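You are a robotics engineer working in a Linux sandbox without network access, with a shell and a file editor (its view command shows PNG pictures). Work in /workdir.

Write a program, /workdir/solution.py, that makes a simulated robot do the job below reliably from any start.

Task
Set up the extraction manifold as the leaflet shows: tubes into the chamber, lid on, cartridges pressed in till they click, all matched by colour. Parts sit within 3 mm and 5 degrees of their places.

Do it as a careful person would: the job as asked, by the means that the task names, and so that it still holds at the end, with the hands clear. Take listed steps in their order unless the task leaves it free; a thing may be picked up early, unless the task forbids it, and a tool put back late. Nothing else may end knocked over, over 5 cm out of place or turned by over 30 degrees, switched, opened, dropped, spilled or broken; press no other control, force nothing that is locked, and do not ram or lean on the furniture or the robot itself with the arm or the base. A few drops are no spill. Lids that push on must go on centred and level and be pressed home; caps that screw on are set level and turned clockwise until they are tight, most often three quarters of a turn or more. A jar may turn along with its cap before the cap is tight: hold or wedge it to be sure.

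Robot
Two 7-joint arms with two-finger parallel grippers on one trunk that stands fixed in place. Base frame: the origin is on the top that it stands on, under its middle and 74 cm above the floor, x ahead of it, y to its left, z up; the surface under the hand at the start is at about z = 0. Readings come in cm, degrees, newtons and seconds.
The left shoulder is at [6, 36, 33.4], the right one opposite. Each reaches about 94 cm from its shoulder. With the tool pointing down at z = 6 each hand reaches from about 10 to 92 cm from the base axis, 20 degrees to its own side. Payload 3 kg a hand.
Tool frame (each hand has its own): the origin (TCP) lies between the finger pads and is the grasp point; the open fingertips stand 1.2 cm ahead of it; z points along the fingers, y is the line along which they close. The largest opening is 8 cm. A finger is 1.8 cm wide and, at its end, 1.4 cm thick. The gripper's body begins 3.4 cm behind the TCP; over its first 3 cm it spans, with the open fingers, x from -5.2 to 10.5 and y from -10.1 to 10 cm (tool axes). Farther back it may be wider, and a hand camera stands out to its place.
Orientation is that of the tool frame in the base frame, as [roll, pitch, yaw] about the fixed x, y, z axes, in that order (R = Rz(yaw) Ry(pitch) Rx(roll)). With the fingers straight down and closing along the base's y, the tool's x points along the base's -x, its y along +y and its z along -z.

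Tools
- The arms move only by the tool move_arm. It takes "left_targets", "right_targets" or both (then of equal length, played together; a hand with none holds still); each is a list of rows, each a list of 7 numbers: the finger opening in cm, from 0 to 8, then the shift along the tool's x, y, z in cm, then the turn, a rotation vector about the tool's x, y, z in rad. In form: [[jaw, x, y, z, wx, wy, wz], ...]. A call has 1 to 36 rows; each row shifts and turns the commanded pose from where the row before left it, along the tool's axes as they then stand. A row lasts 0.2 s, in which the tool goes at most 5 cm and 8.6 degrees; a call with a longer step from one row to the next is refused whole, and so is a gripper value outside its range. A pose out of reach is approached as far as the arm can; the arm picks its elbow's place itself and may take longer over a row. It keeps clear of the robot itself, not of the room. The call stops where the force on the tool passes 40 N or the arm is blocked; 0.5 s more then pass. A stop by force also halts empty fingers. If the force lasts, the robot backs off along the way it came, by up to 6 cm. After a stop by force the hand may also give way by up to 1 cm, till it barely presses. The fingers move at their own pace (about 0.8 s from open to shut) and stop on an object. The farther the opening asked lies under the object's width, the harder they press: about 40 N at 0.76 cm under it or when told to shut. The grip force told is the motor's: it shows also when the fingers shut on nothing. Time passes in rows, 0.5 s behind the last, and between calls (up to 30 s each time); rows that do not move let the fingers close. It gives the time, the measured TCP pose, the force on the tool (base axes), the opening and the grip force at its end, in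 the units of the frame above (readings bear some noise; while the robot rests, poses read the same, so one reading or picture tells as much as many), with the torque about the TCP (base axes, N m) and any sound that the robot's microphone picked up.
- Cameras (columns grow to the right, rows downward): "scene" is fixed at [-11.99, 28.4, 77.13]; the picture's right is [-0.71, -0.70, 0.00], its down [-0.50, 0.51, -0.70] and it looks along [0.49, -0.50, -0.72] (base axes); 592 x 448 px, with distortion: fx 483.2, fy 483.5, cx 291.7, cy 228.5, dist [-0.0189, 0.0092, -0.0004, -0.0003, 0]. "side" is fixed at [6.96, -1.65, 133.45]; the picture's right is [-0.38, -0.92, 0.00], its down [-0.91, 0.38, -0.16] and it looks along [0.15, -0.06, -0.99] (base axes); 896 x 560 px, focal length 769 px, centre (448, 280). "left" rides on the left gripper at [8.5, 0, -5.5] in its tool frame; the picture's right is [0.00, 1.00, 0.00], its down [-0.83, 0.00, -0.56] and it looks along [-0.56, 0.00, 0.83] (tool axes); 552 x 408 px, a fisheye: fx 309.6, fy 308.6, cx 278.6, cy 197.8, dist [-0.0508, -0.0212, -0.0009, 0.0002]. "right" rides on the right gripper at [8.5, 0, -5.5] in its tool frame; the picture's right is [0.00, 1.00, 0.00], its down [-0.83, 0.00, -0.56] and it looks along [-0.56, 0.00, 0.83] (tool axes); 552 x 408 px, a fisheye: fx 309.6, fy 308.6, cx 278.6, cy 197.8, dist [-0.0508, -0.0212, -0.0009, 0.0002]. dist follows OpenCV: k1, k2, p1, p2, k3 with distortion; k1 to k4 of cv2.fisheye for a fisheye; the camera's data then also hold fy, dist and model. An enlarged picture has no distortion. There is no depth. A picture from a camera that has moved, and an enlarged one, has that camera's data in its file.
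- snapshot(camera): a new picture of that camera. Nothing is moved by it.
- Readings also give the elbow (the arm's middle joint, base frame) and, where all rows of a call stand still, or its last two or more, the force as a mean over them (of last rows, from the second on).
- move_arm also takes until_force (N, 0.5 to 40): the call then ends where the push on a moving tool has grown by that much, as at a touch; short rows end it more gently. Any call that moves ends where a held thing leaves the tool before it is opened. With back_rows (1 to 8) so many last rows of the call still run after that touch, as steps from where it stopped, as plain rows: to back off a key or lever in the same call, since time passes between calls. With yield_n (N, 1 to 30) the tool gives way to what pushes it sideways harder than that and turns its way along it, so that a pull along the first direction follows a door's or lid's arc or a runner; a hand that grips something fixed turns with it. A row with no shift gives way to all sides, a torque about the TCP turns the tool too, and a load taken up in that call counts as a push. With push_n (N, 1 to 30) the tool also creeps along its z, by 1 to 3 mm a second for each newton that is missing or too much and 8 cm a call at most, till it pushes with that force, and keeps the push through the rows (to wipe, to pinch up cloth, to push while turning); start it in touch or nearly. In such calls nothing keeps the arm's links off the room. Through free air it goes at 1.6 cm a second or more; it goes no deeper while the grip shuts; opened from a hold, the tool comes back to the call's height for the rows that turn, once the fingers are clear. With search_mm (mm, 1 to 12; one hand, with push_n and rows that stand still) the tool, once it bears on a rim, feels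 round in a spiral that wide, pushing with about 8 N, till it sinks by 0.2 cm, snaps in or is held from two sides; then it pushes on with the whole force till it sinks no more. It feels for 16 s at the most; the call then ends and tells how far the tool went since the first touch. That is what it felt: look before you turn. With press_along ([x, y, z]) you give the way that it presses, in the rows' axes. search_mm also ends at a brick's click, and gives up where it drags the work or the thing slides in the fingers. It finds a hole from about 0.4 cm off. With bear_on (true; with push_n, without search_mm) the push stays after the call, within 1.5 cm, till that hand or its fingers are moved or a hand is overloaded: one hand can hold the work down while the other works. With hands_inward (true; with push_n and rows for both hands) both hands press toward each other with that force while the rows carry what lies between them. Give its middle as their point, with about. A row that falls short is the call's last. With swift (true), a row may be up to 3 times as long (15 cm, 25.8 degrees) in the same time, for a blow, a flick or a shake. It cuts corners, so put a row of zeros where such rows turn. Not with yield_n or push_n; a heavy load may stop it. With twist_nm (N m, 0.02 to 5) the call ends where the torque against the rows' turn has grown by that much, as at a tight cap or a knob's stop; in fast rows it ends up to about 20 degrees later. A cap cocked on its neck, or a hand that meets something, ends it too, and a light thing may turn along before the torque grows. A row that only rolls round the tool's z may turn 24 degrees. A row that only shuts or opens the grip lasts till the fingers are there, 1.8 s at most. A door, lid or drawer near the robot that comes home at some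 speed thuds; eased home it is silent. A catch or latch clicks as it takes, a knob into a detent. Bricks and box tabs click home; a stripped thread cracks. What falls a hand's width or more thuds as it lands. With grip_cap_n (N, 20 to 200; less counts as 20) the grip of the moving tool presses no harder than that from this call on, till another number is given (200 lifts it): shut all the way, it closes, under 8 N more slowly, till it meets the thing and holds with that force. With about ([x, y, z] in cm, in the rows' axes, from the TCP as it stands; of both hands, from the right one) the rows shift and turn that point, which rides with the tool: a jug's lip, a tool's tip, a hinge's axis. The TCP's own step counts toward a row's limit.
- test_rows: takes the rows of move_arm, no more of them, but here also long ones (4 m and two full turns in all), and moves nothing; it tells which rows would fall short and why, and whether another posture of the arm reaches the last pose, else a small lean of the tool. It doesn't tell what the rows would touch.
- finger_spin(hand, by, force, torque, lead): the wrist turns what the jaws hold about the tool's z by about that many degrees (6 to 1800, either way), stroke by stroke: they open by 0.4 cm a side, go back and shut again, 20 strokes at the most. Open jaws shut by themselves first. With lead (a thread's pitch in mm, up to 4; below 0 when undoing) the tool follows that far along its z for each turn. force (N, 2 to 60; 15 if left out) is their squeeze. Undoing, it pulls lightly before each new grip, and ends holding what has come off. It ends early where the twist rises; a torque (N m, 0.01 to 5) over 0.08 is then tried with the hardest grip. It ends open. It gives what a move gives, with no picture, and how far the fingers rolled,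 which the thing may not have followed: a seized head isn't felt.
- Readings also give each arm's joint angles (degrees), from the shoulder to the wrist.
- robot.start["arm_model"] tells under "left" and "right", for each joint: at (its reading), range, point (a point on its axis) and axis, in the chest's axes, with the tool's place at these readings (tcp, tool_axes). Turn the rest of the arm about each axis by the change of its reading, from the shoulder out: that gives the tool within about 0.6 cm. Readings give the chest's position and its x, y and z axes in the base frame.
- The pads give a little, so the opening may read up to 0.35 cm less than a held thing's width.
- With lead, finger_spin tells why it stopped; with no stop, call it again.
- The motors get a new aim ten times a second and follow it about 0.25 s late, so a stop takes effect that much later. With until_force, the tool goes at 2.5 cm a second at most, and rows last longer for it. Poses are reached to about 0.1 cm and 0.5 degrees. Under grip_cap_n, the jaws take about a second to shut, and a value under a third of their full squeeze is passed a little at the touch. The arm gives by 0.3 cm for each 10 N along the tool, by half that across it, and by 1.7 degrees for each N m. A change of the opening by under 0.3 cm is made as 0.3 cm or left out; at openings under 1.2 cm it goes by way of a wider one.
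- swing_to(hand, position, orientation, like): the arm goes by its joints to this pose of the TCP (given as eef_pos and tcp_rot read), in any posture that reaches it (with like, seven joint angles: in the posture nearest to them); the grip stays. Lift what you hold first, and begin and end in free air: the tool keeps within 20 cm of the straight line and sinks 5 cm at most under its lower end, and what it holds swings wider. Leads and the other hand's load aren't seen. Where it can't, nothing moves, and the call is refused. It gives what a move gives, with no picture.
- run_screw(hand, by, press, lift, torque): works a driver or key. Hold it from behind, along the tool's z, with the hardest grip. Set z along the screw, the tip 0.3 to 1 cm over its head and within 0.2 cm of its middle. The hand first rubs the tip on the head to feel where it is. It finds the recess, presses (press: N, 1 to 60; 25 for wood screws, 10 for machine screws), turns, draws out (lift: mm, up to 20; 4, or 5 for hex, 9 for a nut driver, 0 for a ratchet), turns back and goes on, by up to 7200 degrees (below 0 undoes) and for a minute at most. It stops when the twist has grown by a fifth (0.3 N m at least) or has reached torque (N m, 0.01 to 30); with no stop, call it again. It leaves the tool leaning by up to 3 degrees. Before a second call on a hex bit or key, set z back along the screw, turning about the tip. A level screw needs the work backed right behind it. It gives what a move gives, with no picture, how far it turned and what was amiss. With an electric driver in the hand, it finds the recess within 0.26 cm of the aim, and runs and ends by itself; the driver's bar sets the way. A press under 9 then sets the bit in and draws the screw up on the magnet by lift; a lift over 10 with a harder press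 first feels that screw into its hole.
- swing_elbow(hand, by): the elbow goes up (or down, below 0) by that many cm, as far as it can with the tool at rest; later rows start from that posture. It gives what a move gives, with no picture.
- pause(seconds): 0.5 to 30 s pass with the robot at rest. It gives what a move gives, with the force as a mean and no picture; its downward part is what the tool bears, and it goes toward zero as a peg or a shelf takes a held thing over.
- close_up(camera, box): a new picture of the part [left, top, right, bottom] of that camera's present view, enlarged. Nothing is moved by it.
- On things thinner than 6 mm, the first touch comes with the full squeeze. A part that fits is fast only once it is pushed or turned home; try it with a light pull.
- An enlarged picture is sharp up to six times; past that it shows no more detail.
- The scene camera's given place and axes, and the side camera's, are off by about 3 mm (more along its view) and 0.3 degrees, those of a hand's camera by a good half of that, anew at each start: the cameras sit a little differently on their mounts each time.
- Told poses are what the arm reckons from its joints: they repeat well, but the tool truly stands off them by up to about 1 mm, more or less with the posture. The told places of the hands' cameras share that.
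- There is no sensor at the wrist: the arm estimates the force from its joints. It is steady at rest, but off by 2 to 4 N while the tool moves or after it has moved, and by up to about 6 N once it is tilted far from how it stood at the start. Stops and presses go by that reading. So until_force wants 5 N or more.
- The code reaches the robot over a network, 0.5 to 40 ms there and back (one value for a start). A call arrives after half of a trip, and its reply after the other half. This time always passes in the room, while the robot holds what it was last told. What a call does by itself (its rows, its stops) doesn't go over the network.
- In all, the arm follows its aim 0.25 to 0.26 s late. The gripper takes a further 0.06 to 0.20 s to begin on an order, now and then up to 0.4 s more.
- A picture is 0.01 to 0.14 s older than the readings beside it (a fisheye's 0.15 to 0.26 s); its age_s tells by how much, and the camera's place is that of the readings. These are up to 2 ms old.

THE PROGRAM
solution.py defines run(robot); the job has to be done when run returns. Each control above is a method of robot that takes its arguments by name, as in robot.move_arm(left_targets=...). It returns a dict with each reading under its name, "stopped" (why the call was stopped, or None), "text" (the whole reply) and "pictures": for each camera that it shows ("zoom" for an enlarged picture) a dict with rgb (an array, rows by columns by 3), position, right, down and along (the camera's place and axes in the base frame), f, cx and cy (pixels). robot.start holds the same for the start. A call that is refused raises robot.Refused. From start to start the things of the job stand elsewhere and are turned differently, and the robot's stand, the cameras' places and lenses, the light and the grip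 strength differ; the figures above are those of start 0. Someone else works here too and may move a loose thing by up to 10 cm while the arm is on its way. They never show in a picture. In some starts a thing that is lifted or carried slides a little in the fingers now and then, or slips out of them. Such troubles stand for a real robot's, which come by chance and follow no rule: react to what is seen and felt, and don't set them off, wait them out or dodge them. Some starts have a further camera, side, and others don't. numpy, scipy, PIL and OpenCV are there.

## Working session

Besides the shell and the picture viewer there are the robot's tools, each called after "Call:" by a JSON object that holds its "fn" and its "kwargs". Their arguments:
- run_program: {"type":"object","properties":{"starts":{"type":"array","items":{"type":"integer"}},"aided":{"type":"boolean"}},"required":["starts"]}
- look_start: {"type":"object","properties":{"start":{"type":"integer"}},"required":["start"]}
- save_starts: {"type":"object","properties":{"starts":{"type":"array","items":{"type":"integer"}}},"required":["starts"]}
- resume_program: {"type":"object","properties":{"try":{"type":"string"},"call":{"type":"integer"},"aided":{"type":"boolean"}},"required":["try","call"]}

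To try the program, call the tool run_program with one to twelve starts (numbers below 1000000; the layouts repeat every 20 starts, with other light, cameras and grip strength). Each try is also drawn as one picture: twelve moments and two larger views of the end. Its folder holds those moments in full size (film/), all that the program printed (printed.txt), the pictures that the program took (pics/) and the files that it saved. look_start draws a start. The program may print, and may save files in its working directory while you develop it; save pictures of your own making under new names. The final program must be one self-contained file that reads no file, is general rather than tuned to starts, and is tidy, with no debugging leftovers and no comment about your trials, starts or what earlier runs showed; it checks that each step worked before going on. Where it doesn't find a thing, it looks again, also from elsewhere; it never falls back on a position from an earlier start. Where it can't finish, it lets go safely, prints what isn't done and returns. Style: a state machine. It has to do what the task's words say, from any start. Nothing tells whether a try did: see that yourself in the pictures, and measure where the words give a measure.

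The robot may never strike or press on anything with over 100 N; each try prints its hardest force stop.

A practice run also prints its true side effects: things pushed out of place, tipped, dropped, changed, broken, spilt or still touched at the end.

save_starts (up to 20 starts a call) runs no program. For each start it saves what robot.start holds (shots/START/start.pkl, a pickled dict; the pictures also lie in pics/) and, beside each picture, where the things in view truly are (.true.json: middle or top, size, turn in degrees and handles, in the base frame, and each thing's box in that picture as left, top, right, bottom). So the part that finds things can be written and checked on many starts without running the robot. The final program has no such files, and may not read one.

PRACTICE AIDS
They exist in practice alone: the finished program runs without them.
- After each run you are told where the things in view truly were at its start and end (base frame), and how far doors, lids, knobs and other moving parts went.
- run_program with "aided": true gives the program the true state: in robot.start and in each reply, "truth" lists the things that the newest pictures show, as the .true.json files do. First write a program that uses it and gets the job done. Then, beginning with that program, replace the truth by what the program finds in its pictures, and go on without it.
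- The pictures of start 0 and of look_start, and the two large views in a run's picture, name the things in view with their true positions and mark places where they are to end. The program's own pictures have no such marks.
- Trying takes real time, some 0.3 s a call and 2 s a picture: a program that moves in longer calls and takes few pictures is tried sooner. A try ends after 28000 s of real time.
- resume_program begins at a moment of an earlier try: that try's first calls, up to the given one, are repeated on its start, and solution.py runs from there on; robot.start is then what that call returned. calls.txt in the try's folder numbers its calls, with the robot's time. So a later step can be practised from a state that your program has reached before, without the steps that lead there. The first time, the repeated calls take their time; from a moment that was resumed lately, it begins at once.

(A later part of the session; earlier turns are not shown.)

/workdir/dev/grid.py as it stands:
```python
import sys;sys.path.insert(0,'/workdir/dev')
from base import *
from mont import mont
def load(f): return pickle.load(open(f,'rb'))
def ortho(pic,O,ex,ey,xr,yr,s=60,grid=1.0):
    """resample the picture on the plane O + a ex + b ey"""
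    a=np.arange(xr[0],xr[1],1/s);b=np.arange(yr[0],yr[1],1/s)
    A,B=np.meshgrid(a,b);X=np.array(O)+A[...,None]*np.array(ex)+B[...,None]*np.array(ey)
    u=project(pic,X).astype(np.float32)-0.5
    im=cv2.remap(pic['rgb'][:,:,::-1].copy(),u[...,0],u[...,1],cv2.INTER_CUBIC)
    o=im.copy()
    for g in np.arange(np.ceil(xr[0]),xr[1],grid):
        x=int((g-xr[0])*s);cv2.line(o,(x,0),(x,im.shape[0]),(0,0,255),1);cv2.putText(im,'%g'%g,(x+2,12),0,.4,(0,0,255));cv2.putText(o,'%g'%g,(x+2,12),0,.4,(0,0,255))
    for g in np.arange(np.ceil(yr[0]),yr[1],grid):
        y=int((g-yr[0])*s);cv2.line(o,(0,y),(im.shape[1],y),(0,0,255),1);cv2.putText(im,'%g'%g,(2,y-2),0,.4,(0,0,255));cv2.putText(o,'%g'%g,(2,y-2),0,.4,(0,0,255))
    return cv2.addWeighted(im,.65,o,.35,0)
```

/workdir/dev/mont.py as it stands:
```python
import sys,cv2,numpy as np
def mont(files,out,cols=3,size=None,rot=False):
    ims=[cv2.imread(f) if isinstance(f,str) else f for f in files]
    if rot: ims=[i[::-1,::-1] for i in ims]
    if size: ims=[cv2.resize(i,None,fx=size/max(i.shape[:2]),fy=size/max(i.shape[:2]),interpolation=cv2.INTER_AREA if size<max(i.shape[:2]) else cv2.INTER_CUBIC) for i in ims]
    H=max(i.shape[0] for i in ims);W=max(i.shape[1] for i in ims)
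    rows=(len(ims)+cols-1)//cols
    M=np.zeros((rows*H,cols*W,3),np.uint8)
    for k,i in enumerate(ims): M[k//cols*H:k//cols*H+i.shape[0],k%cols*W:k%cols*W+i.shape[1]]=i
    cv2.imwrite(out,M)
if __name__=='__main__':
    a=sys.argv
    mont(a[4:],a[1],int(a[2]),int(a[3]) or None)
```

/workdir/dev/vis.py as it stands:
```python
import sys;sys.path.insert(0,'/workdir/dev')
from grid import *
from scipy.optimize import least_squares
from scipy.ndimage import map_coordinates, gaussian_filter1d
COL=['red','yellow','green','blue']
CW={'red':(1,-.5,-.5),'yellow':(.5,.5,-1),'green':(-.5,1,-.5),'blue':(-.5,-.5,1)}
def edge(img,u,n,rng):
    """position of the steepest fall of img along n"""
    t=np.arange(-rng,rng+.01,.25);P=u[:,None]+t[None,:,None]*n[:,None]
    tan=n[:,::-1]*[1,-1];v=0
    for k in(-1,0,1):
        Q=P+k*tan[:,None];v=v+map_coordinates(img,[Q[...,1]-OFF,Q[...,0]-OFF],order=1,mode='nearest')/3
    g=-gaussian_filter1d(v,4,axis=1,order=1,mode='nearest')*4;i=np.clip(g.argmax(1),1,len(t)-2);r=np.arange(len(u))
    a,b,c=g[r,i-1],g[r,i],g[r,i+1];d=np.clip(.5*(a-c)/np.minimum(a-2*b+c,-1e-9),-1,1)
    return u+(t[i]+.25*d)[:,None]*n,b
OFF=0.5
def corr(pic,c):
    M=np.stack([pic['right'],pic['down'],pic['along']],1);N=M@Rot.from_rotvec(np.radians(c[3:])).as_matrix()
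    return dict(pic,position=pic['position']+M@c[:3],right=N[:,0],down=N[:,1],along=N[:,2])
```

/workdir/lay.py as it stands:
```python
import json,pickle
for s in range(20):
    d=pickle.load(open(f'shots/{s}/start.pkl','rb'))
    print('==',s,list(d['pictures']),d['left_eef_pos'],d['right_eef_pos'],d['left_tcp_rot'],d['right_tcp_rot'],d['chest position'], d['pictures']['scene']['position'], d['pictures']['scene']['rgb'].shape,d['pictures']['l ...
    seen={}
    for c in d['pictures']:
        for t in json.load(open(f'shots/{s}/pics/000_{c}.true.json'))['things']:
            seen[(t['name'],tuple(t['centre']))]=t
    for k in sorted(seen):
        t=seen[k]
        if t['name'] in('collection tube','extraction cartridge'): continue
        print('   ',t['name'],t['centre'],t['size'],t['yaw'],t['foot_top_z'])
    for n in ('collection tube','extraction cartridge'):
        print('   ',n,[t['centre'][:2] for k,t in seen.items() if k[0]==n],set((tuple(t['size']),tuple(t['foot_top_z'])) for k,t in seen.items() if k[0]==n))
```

```bash
cd /workdir && cat dev/ba.py; python lay.py | head -120; cat runs/009_start4/log.txt; ls runs/009_start4
```

```text
import sys;sys.path.insert(0,'dev')
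from vis import *
import glob,os
np.set_printoptions(precision=3,suppress=True,linewidth=170)
NOM=np.array([[0,1,0],[-.8272,0,-.562],[-.562,0,.8272]]).T
def told(d,h):
    p=np.array(d['read'][h+'_eef_pos']);R=rpy(d['read'][h+'_tcp_rot']);M=R@NOM
    return dict(d['pic'],position=p+R@CAM,right=M[:,0],down=M[:,1],along=M[:,2])
th=np.linspace(0,2*np.pi,48,endpoint=False)
def pts(x,dr=0):
    cx,cy,yaw,z,pitch,ro,ri=x[:7];o=[]
    for k in range(4):
        for r in(ro+dr,ri-dr):
            o.append(np.stack([(k-1.5)*pitch+r*np.cos(th),r*np.sin(th),z+0*th],1)@Rz(yaw).T+[cx,cy,0])
    return np.array(o)
def cam(x,h,p): return corr(p,x[7:13] if h=='r' else x[13:19])
def solve(D,mode,verbose=False):
    fs=sorted(glob.glob(D+'c[lr]*.pkl'));views=[]
    for f in fs:
        d=load(f);n=os.path.basename(f)[:-4];h={'l':'left','r':'right'}[n[1]]
        views.append((n[1],d['pic'] if mode=='A' else told(d,h),n))
        for t in d['truth']:
            if t['name']=='manifold chamber':ch=t
    C=np.array(ch['centre'])-Rz(ch['yaw'])@[1.8,0,0]
    x=np.r_[C[:2],ch['yaw'],4.5,4,1.5,1.0,np.zeros(12)]
    def meas(p,c,rng,it):
        u=project(c,pts(x));nn=project(c,pts(x,.01))-u;t=np.roll(u,1,1)-np.roll(u,-1,1);t/=np.linalg.norm(t,axis=-1)[...,None]
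        N=t[...,::-1]*[1,-1];N*=np.sign((N*nn).sum(-1))[...,None]
        e=[edge(p['rgb']@np.array(CW[COL[k//2]]),u[k],N[k],rng) for k in range(8)]
        return np.array([a[0] for a in e]),N,np.array([(a[1]>4)*(it>0 or k%2==0) for k,a in enumerate(e)])
    for it,rng in enumerate((12,6,4,3,3)):
        obs=[meas(p,cam(x,h,p),rng,it) for h,p,n in views]
        def res(x,split=False):
            o=[(((project(cam(x,h,p),pts(x))-E)*N).sum(-1)*w) for (h,p,n),(E,N,w) in zip(views,obs)]
            if split:return o
            o=np.ravel(o);s=rng/4;o=np.sign(o)*s*np.sqrt(np.log1p((o/s)**2))
            return np.r_[o/4,x[7:]/.17,(x[6]-1.02)/.05]
        x=least_squares(res,x).x
    print(D,mode,x[:7],'\n   ',x[7:13],x[13:]);sh_=[]
    for f in sorted(glob.glob(D+'early*.pkl')) if verbose else []:
        d=load(f);n=os.path.basename(f)[:-4];views.append((n[6],d['pic'],n));obs.append(meas(d['pic'],cam(x,n[6],d['pic']),6,3))
    for (h,p,n),r,(E,N,w) in zip(views,res(x,True),obs):
        A=(N*w[...,None]).reshape(-1,2);m=np.abs(r.ravel())<4;s=np.linalg.lstsq(A[m],r.ravel()[m],rcond=None)[0]
        s=s*10*np.linalg.norm(p['position']-[x[0],x[1],4.5])/p['f'];sh_.append(s)
        if verbose:print(n,np.round(s,2),end='; ')
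    print('rms mm',np.sqrt(np.mean(np.square(sh_))))
    return x
if __name__=='__main__':
    for s in(1,8,13):
        x=solve(f'runs/006_start{s}/','B');pickle.dump(x,open(f'dev/cal{s}.pkl','wb'))
def calpic(s,n,h):
    d=load(f'runs/006_start{s}/{n}.pkl');x=load(f'dev/cal{s}.pkl')
    return cam(x,h[0],told(d,h)),d
== 0 ['scene', 'right', 'left', 'side'] [48.44, -2.41, 32.66] [40.98, -38.15, 35.72] [-180.0, 0.0, -180.0] [179.9, 0.0, 179.9] [-0.0, 0.02, 33.39] [-11.99  28.4   77.13] (448, 592, 3) (408, 552, 3) fisheye 309.6
    cartridge holder [30.2, -33.2, 1.0] [20.0, 14.4, 1.9] -109.0 [0.0, 1.9]
    collection tube holder [30.3, 9.6, 1.7] [19.0, 8.0, 3.4] -65.0 [0.0, 3.4]
    manifold chamber [34.9, -14.6, 4.8] [22.3, 8.8, 9.6] -1.0 [0.0, 9.6]
    manifold leaflet [58.9, -12.5, 13.3] [42.0, 19.3, 26.5] -93.0 [0.0, 26.5]
    manifold lid [28.7, -32.7, 2.6] [18.0, 8.0, 3.6] -109.0 [0.8, 4.4]
    collection tube [[27.5, 15.6], [29.4, 11.6], [31.2, 7.6], [33.1, 3.7]] {((1.6, 1.6, 7.5), (0.8, 8.3))}
    extraction cartridge [[37.2, -28.7], [35.8, -32.8], [34.4, -37.0], [33.0, -41.1]] {((2.1, 2.1, 7.3), (1.0, 8.3))}
== 1 ['scene', 'right', 'left', 'side'] [49.59, 37.15, 34.71] [64.69, -9.97, 26.74] [179.9, 0.0, -180.0] [-180.0, 0.0, -179.9] [0.01, -0.0, 33.4] [17.5  70.84 78.35] (448, 592, 3) (408, 552, 3) fisheye 309.6
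    cartridge holder [29.5, -18.8, 1.0] [20.0, 14.4, 1.9] -87.0 [0.0, 1.9]
    collection tube holder [34.9, 35.1, 1.7] [19.0, 8.0, 3.4] -94.0 [0.0, 3.4]
    label tape roll [64.0, 59.0, 1.0] [6.4, 6.4, 1.9] -90.0 [0.0, 1.9]
    lens wipe box [64.0, -41.0, 3.5] [11.0, 11.0, 7.0] -97.0 [0.0, 7.0]
    manifold chamber [28.7, 9.1, 4.8] [22.3, 8.8, 9.6] 60.0 [0.0, 9.6]
    manifold leaflet [57.8, 12.1, 13.3] [42.0, 19.3, 26.5] -101.0 [0.0, 26.5]
    manifold lid [27.9, -18.9, 2.6] [18.0, 8.0, 3.6] -87.0 [0.8, 4.4]
    collection tube [[35.4, 41.7], [35.1, 37.3], [34.8, 32.9], [34.5, 28.5]] {((1.6, 1.6, 7.5), (0.8, 8.3))}
    extraction cartridge [[34.4, -11.9], [34.6, -16.3], [34.8, -20.7], [35.1, -25.1]] {((2.1, 2.1, 7.3), (1.0, 8.3))}
== 2 ['scene', 'right', 'left', 'side'] [57.14, 28.64, 33.41] [58.11, -28.32, 34.43] [179.9, 0.0, -180.0] [180.0, 0.0, -180.0] [-0.01, 0.0, 33.39] [  4.2  -72.92  63.71] (448, 592, 3) (408, 552, 3) fisheye 309.6
    collection tube holder [31.6, 26.5, 1.7] [19.0, 8.0, 3.4] -100.0 [0.0, 3.4]
    label tape roll [59.0, 49.0, 1.0] [6.4, 6.4, 1.9] -90.0 [0.0, 1.9]
    lens wipe box [59.0, -51.0, 3.5] [11.0, 11.0, 7.0] -97.0 [0.0, 7.0]
    manifold chamber [29.7, 0.4, 4.8] [22.3, 8.8, 9.6] -153.0 [0.0, 9.6]
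    manifold leaflet [55.4, 7.7, 13.3] [42.0, 19.3, 26.5] -89.0 [0.0, 26.5]
    manifold lid [24.2, -29.4, 2.6] [18.0, 8.0, 3.6] 81.0 [0.8, 4.4]
    collection tube [[32.7, 33.0], [31.9, 28.7], [31.2, 24.3], [30.4, 20.0]] {((1.6, 1.6, 7.5), (0.8, 8.3))}
    extraction cartridge [[31.9, -14.9], [32.0, -23.3], [32.0, -27.7], [32.8, -33.7]] {((2.1, 2.1, 7.3), (0.1, 3.0)), ((2.1, 2.1, 7.3), (1.0, 8.3)), ((2.1, 2.1, 7.3), (-0.4, 3.3))}
== 3 ['scene', 'right', 'left', 'side'] [53.86, 39.6, 32.33] [64.28, -11.96, 34.43] [180.0, -0.1, -180.0] [-180.0, 0.0, -180.0] [-0.0, 0.0, 33.39] [ 63.39 -68.03  62.  ] (448, 592, 3) (408, 552, 3) fisheye 309.6
    collection tube holder [26.8, 29.7, 1.7] [19.0, 8.0, 3.4] -75.0 [0.0, 3.4]
    label tape roll [59.0, 54.0, 1.0] [6.4, 6.4, 1.9] -90.0 [0.0, 1.9]
    manifold chamber [25.6, 4.9, 4.8] [22.3, 8.8, 9.6] -151.0 [0.0, 9.6]
    manifold leaflet [54.2, 16.4, 13.3] [42.0, 19.3, 26.5] -81.0 [0.0, 26.5]
    manifold lid [22.8, -21.9, 2.6] [18.0, 8.0, 3.6] -86.0 [0.8, 4.4]
    collection tube [[25.1, 36.1], [26.2, 31.8], [27.4, 27.6], [28.6, 23.4]] {((1.6, 1.6, 7.5), (0.8, 8.3))}
    extraction cartridge [[29.4, -8.4], [29.5, -19.2], [29.8, -23.6], [31.7, -30.2]] {((2.1, 2.1, 7.3), (1.0, 8.3)), ((2.1, 2.1, 7.3), (-0.6, 2.4)), ((2.1, 2.1, 7.3), (0.0, 3.1))}
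== 4 ['scene', 'right', 'left', 'side'] [54.08, 14.35, 27.76] [42.02, -34.12, 36.4] [180.0, 0.0, -180.0] [-180.0, 0.0, 180.0] [-0.0, 0.01, 33.39] [  3.6  -66.76  75.43] (448, 592, 3) (408, 552, 3) fisheye 309.6
    cartridge holder [24.6, -30.8, 1.0] [20.0, 14.4, 1.9] -82.0 [0.0, 1.9]
    collection tube holder [24.3, 21.8, 1.7] [19.0, 8.0, 3.4] -83.0 [0.0, 3.4]
    label tape roll [59.0, 44.0, 1.0] [6.4, 6.4, 1.9] -90.0 [0.0, 1.9]
    lens wipe box [59.0, -56.0, 3.5] [11.0, 11.0, 7.0] -97.0 [0.0, 7.0]
    manifold chamber [26.5, -7.4, 4.8] [22.3, 8.8, 9.6] 135.0 [0.0, 9.6]
    manifold leaflet [53.1, -10.0, 13.3] [42.0, 19.3, 26.5] -82.0 [0.0, 26.5]
    manifold lid [23.0, -31.0, 2.6] [18.0, 8.0, 3.6] -83.0 [0.8, 4.4]
    collection tube [[23.6, 28.3], [24.1, 24.0], [24.6, 19.6], [25.1, 15.2]] {((1.6, 1.6, 7.5), (0.8, 8.3))}
    extraction cartridge [[28.9, -23.5], [29.4, -27.9], [30.8, -34.7], [31.7, -37.9]] {((2.1, 2.1, 7.3), (0.3, 2.8)), ((2.1, 2.1, 7.3), (1.0, 8.3)), ((2.1, 2.1, 7.3), (-0.1, 3.7))}
== 5 ['scene', 'right', 'left', 'side'] [51.46, 28.59, 35.29] [55.91, -14.88, 34.98] [-180.0, 0.0, 180.0] [-180.0, 0.0, -179.9] [0.01, 0.01, 33.39] [ 13.6  -77.57  34.79] (448, 592, 3) (408, 552, 3) fisheye 309.6
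    cartridge holder [30.5, -15.2, 1.0] [20.0, 14.4, 1.9] -98.0 [0.0, 1.9]
    collection tube holder [29.2, 29.5, 1.7] [19.0, 8.0, 3.4] -91.0 [0.0, 3.4]
    lens wipe box [64.0, -41.0, 3.5] [11.0, 11.0, 7.0] -97.0 [0.0, 7.0]
    manifold chamber [28.9, 5.8, 4.8] [22.3, 8.8, 9.6] 158.0 [0.0, 9.6]
    manifold leaflet [56.7, -1.5, 13.3] [42.0, 19.3, 26.5] -85.0 [0.0, 26.5]
    manifold lid [28.9, -15.0, 2.6] [18.0, 8.0, 3.6] -98.0 [0.8, 4.4]
    collection tube [[29.4, 36.1], [29.3, 31.7], [29.2, 27.3], [29.0, 22.9]] {((1.6, 1.6, 7.5), (0.8, 8.3))}
    extraction cartridge [[36.5, -9.3], [36.0, -13.7], [35.4, -18.0], [34.5, -27.5]] {((2.1, 2.1, 7.3), (1.0, 8.3)), ((2.1, 2.1, 7.3), (-0.8, 3.1))}
== 6 ['scene', 'right', 'left', 'side'] [57.6, 18.87, 34.52] [59.96, -32.11, 32.28] [-180.0, 0.0, 180.0] [-180.0, -0.1, -179.9] [0.01, -0.0, 33.41] [  5.09 -73.8   62.15] (448, 592, 3) (408, 552, 3) fisheye 309.6
    collection tube holder [31.3, 25.7, 1.7] [19.0, 8.0, 3.4] -77.0 [0.0, 3.4]
    lens wipe box [59.0, -51.0, 3.5] [11.0, 11.0, 7.0] -97.0 [0.0, 7.0]
    manifold chamber [30.2, -1.0, 4.8] [22.3, 8.8, 9.6] 124.0 [0.0, 9.6]
    manifold leaflet [53.1, 5.7, 13.3] [42.0, 19.3, 26.5] -87.0 [0.0, 26.5]
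    manifold lid [24.1, -25.6, 2.6] [18.0, 8.0, 3.6] -88.0 [0.8, 4.4]
    collection tube [[29.8, 32.2], [30.8, 27.9], [31.8, 23.6], [32.7, 19.3]] {((1.6, 1.6, 7.5), (0.8, 8.3))}
    extraction cartridge [[31.3, -18.9], [33.7, -21.6], [34.5, -28.5], [32.2, -37.0]] {((2.1, 2.1, 7.3), (1.0, 8.3)), ((2.1, 2.1, 7.3), (-0.8, 3.7)), ((2.1, 2.1, 7.3), (-0.8, 3.1)), ((2.1, 2.1, 7.3), (-0.9, 3.3))}
== 7 ['scene', 'right', 'left', 'side'] [54.51, 22.1, 31.04] [53.01, -18.58, 32.81] [180.0, 0.0, 180.0] [180.0, 0.0, 179.9] [-0.01, 0.01, 33.4] [ 32.74 -64.66  73.59] (448, 592, 3) (408, 552, 3) fisheye 309.6
    cartridge holder [24.2, -25.5, 1.0] [20.0, 14.4, 1.9] -73.0 [0.0, 1.9]
    collection tube holder [28.6, 27.4, 1.7] [19.0, 8.0, 3.4] -119.0 [0.0, 3.4]
    label tape roll [59.0, 49.0, 1.0] [6.4, 6.4, 1.9] -90.0 [0.0, 1.9]
    lens wipe box [59.0, -51.0, 3.5] [11.0, 11.0, 7.0] -97.0 [0.0, 7.0]
    manifold chamber [25.7, -0.6, 4.8] [22.3, 8.8, 9.6] -155.0 [0.0, 9.6]
    manifold leaflet [54.0, -3.4, 13.3] [42.0, 19.3, 26.5] -90.0 [0.0, 26.5]
    manifold lid [22.7, -26.0, 2.6] [18.0, 8.0, 3.6] -73.0 [0.8, 4.4]
    collection tube [[31.8, 33.1], [29.7, 29.3], [27.6, 25.4], [25.4, 21.6]] {((1.6, 1.6, 7.5), (0.8, 8.3))}
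    extraction cartridge [[27.3, -17.7], [28.6, -21.9], [31.7, -28.8], [31.1, -30.3]] {((2.1, 2.1, 7.3), (1.0, 8.3)), ((2.1, 2.1, 7.3), (0.3, 3.0))}
== 8 ['scene', 'right', 'left', 'side'] [60.71, 31.63, 34.83] [51.49, -21.93, 27.19] [180.0, 0.0, -180.0] [-180.0, 0.0, 180.0] [0.0, 0.01, 33.41] [ 20.28 103.    90.29] (448, 592, 3) (408, 552, 3) fisheye 309.6
    cartridge holder [29.7, -20.4, 1.0] [20.0, 14.4, 1.9] -86.0 [0.0, 1.9]
    label tape roll [64.0, 54.0, 1.0] [6.4, 6.4, 1.9] -90.0 [0.0, 1.9]
    lens wipe box [64.0, -46.0, 3.5] [11.0, 11.0, 7.0] -97.0 [0.0, 7.0]
    manifold chamber [32.2, 3.8, 4.8] [22.3, 8.8, 9.6] 162.0 [0.0, 9.6]
    manifold leaflet [58.0, -2.3, 13.3] [42.0, 19.3, 26.5] -97.0 [0.0, 26.5]
    manifold lid [28.1, -20.5, 2.6] [18.0, 8.0, 3.6] -86.0 [0.8, 4.4]
    collection tube [[34.4, 29.9], [32.5, 25.9], [30.6, 22.0], [28.7, 18.0]] {((1.6, 1.6, 7.5), (0.8, 8.3))}
    extraction cartridge [[34.4, -13.4], [34.7, -17.8], [35.0, -22.2], [35.4, -26.6]] {((2.1, 2.1, 7.3), (1.0, 8.3))}
== 9 ['scene', 'right', 'left', 'side'] [56.83, 8.2, 35.36] [48.55, -32.72, 36.88] [180.0, 0.0, 180.0] [-180.0, 0.0, 180.0] [-0.02, -0.01, 33.4] [-10.19  -1.81  89.  ] (448, 592, 3) (408, 552, 3) fisheye 309.6
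    cartridge holder [24.9, -28.3, 1.0] [20.0, 14.4, 1.9] -72.0 [0.0, 1.9]
    collection tube holder [29.2, 17.2, 1.7] [19.0, 8.0, 3.4] -118.0 [0.0, 3.4]
    lens wipe box [59.0, -56.0, 3.5] [11.0, 11.0, 7.0] -97.0 [0.0, 7.0]
    manifold chamber [29.7, -5.2, 4.8] [22.3, 8.8, 9.6] -23.0 [0.0, 9.6]
    manifold leaflet [54.7, -13.6, 13.3] [42.0, 19.3, 26.5] -94.0 [0.0, 26.5]
    manifold lid [23.3, -28.8, 2.6] [18.0, 8.0, 3.6] -72.0 [0.8, 4.4]
    collection tube [[32.3, 23.0], [30.2, 19.1], [28.1, 15.2], [26.1, 11.4]] {((1.6, 1.6, 7.5), (0.8, 8.3))}
    extraction cartridge [[27.8, -20.5], [29.9, -22.3], [30.5, -28.8], [31.9, -33.0]] {((2.1, 2.1, 7.3), (1.0, 8.3)), ((2.1, 2.1, 7.3), (0.0, 3.1))}
== 10 ['scene', 'right', 'left', 'side'] [55.79, 12.29, 35.77] [57.42, -26.54, 34.28] [180.0, 0.0, -180.0] [-180.0, -0.2, 179.8] [-0.0, -0.02, 33.39] [ 27.15 -69.43  78.28] (448, 592, 3) (408, 552, 3) fisheye 309.6
    cartridge holder [29.2, -29.9, 1.0] [20.0, 14.4, 1.9] -89.0 [0.0, 1.9]
    collection tube holder [33.2, 23.4, 1.7] [19.0, 8.0, 3.4] -54.0 [0.0, 3.4]
    lens wipe box [64.0, -56.0, 3.5] [11.0, 11.0, 7.0] -97.0 [0.0, 7.0]
    manifold chamber [34.3, -4.5, 4.8] [22.3, 8.8, 9.6] 88.0 [0.0, 9.6]
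    manifold leaflet [59.9, -9.7, 13.3] [42.0, 19.3, 26.5] -98.0 [0.0, 26.5]
    manifold lid [27.6, -29.9, 2.6] [18.0, 8.0, 3.6] -89.0 [0.8, 4.4]
    collection tube [[29.3, 28.8], [31.9, 25.2], [34.5, 21.7], [37.0, 18.1]] {((1.6, 1.6, 7.5), (0.8, 8.3))}
    extraction cartridge [[34.3, -23.2], [35.9, -29.6], [34.4, -32.0], [34.5, -36.4]] {((2.1, 2.1, 7.3), (1.0, 8.3)), ((2.1, 2.1, 7.3), (0.1, 3.0))}
== 11 ['scene', 'right', 'left', 'side'] [60.03, 0.67, 31.18] [36.21, -47.09, 28.4] [-180.0, 0.0, -180.0] [-180.0, 0.0, 180.0] [-0.0, 0.0, 33.4] [ 83.25 -45.68  80.85] (448, 592, 3) (408, 552, 3) fisheye 309.6
    cartridge holder [26.5, -38.1, 1.0] [20.0, 14.4, 1.9] -99.0 [0.0, 1.9]
    lens wipe box [59.0, -61.0, 3.5] [11.0, 11.0, 7.0] -97.0 [0.0, 7.0]
    manifold chamber [22.5, -8.8, 4.8] [22.3, 8.8, 9.6] -160.0 [0.0, 9.6]
    manifold leaflet [57.7, -16.1, 13.3] [42.0, 19.3, 26.5] -90.0 [0.0, 26.5]
    manifold lid [24.9, -37.9, 2.6] [18.0, 8.0, 3.6] -99.0 [0.8, 4.4]
    collection tube [[23.4, 17.9], [23.2, 13.5], [22.9, 9.2], [22.6, 4.8]] {((1.6, 1.6, 7.5), (0.8, 8.3))}
    extraction cartridge [[32.7, -32.5], [32.0, -36.8], [31.3, -41.1], [30.6, -45.5]] {((2.1, 2.1, 7.3), (1.0, 8.3))}
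== 12 ['scene', 'right', 'left', 'side'] [59.35, 23.77, 36.93] [57.21, -20.4, 36.51] [180.0, 0.1, -179.9] [180.0, 0.0, 180.0] [-0.01, -0.03, 33.39] [19.82 73.96 65.7 ] (448, 592, 3) (408, 552, 3) fisheye 309.6
    label tape roll [59.0, 49.0, 1.0] [6.4, 6.4, 1.9] -90.0 [0.0, 1.9]
    manifold chamber [27.9, -0.1, 4.8] [22.3, 8.8, 9.6] 50.0 [0.0, 9.6]
    manifold leaflet [54.5, -2.8, 13.3] [42.0, 19.3, 26.5] -98.0 [0.0, 26.5]
    manifold lid [23.7, -25.6, 2.6] [18.0, 8.0, 3.6] -95.0 [0.8, 4.4]
    collection tube [[27.7, 32.8], [26.0, 28.8], [24.2, 24.7], [22.5, 20.7]] {((1.6, 1.6, 7.5), (0.8, 8.3))}
    extraction cartridge [[31.0, -19.5], [30.6, -23.9], [30.3, -28.3], [36.2, -35.1]] {((2.1, 2.1, 7.3), (1.0, 8.3)), ((2.1, 2.1, 7.3), (-0.6, 2.4))}
== 13 ['scene', 'right', 'left', 'side'] [55.64, 40.42, 36.5] [55.58, -16.54, 32.48] [-180.0, 0.0, 180.0] [180.0, 0.0, 180.0] [-0.01, -0.01, 33.4] [37.36 70.17 85.54] (448, 592, 3) (408, 552, 3) fisheye 309.6
    cartridge holder [24.2, -20.0, 1.0] [20.0, 14.4, 1.9] -101.0 [0.0, 1.9]
    label tape roll [59.0, 54.0, 1.0] [6.4, 6.4, 1.9] -90.0 [0.0, 1.9]
    lens wipe box [59.0, -46.0, 3.5] [11.0, 11.0, 7.0] -97.0 [0.0, 7.0]
    manifold chamber [30.9, 5.1, 4.8] [22.3, 8.8, 9.6] -138.0 [0.0, 9.6]
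    manifold leaflet [55.5, 10.3, 13.3] [42.0, 19.3, 26.5] -93.0 [0.0, 26.5]
 left [-25. -30.   0. 105.   0.  95.   0.] [-2.4, -31.4, -13.8, 104.8, -9.1, 95.8, 8.5] [0.12 0.22]
survey right [  4. -52.   0. 155.   0.  77. -86.] [23.2, -54.4, -15.1, 155.1, -12.3, 78.4, -73.1] [0.08 0.3 ]
survey right [ 43. -31.  -0. 142.  -0.  69. -47.] [36.9, -31.5, 5.3, 142.1, 3.1, 69.4, -49.7] [0.21 0.17]
survey right [ 96.  -1. -37. 112.  -0.  69. -30.] [43.6, -0.3, 16.2, 111.8, -0.1, 68.7, -30.0] [0.09 0.3 ]
 right [-25. -30.   0. 105.   0.  95.   0.] [2.1, -31.8, -16.6, 104.5, -10.5, 96.2, 10.0] [0.12 0.35]
survey left [  4. -52.   0. 155.   0.  77. -86.] [30.6, -55.9, -20.1, 154.7, -16.9, 80.2, -68.2] [0.15 0.3 ]
survey left [ 43. -31.  -0. 142.  -0.  69. -47.] [44.5, -31.7, -1.3, 142.4, -0.9, 69.0, -46.4] [0.13 0.37]
survey left [ 97.  -1. -37. 112.  -0.  69. -30.] [51.3, -0.1, 8.4, 111.6, 0.0, 68.8, -30.1] [0.12 0.37]
close left [ 70.  25.  -1. 102.   1.  53. -21.] [61.4, 25.6, 8.9, 101.9, -5.1, 53.1, -17.5] [0.05 0.32]
close left [ 67.  25.  -1. 103.   1.  52. -70.] [51.3, 25.4, 15.8, 103.2, -8.6, 52.3, -64.3] [0.08 0.28]
close left [ 72.  23.   1. 106.  -0.  51.  28.] [69.6, 23.1, 3.3, 105.4, -1.4, 51.7, 28.5] [0.11 0.22]
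calls.txt
fal.pkl
far.pkl
fbl.pkl
fbr.pkl
film
film.png
fl.pkl
fr.pkl
log.txt
pics
printed.txt
sl0.pkl
sl1.pkl
sl2.pkl
solution.py
sr0.pkl
sr1.pkl
sr2.pkl
t0.pkl
t1.pkl
t2.pkl
zl0.pkl
zl1.pkl
zl2.pkl
zr0.pkl
zr1.pkl
zr2.pklException ignored on flushing sys.stdout:
BrokenPipeError: [Errno 32] Broken pipe
```

```bash
cd /workdir && python - <<'E'
import sys;sys.path.insert(0,'dev')
from grid import *
for s in (4,):
    ims=[load(f'runs/009_start{s}/{n}.pkl')['pic']['rgb'][:,:,::-1] for n in ('zr0','zr1','zr2','zl0','zl1','zl2')]
    mont(ims,'/tmp/m.png',3)
    ims=[load(f'runs/009_start{s}/{n}.pkl')['pic']['rgb'][:,:,::-1] for n in ('sr0','sr1','sr2','t0','t1','t2')]
    mont(ims,'/tmp/m2.png',3)
E
```

```text
(no output)
```

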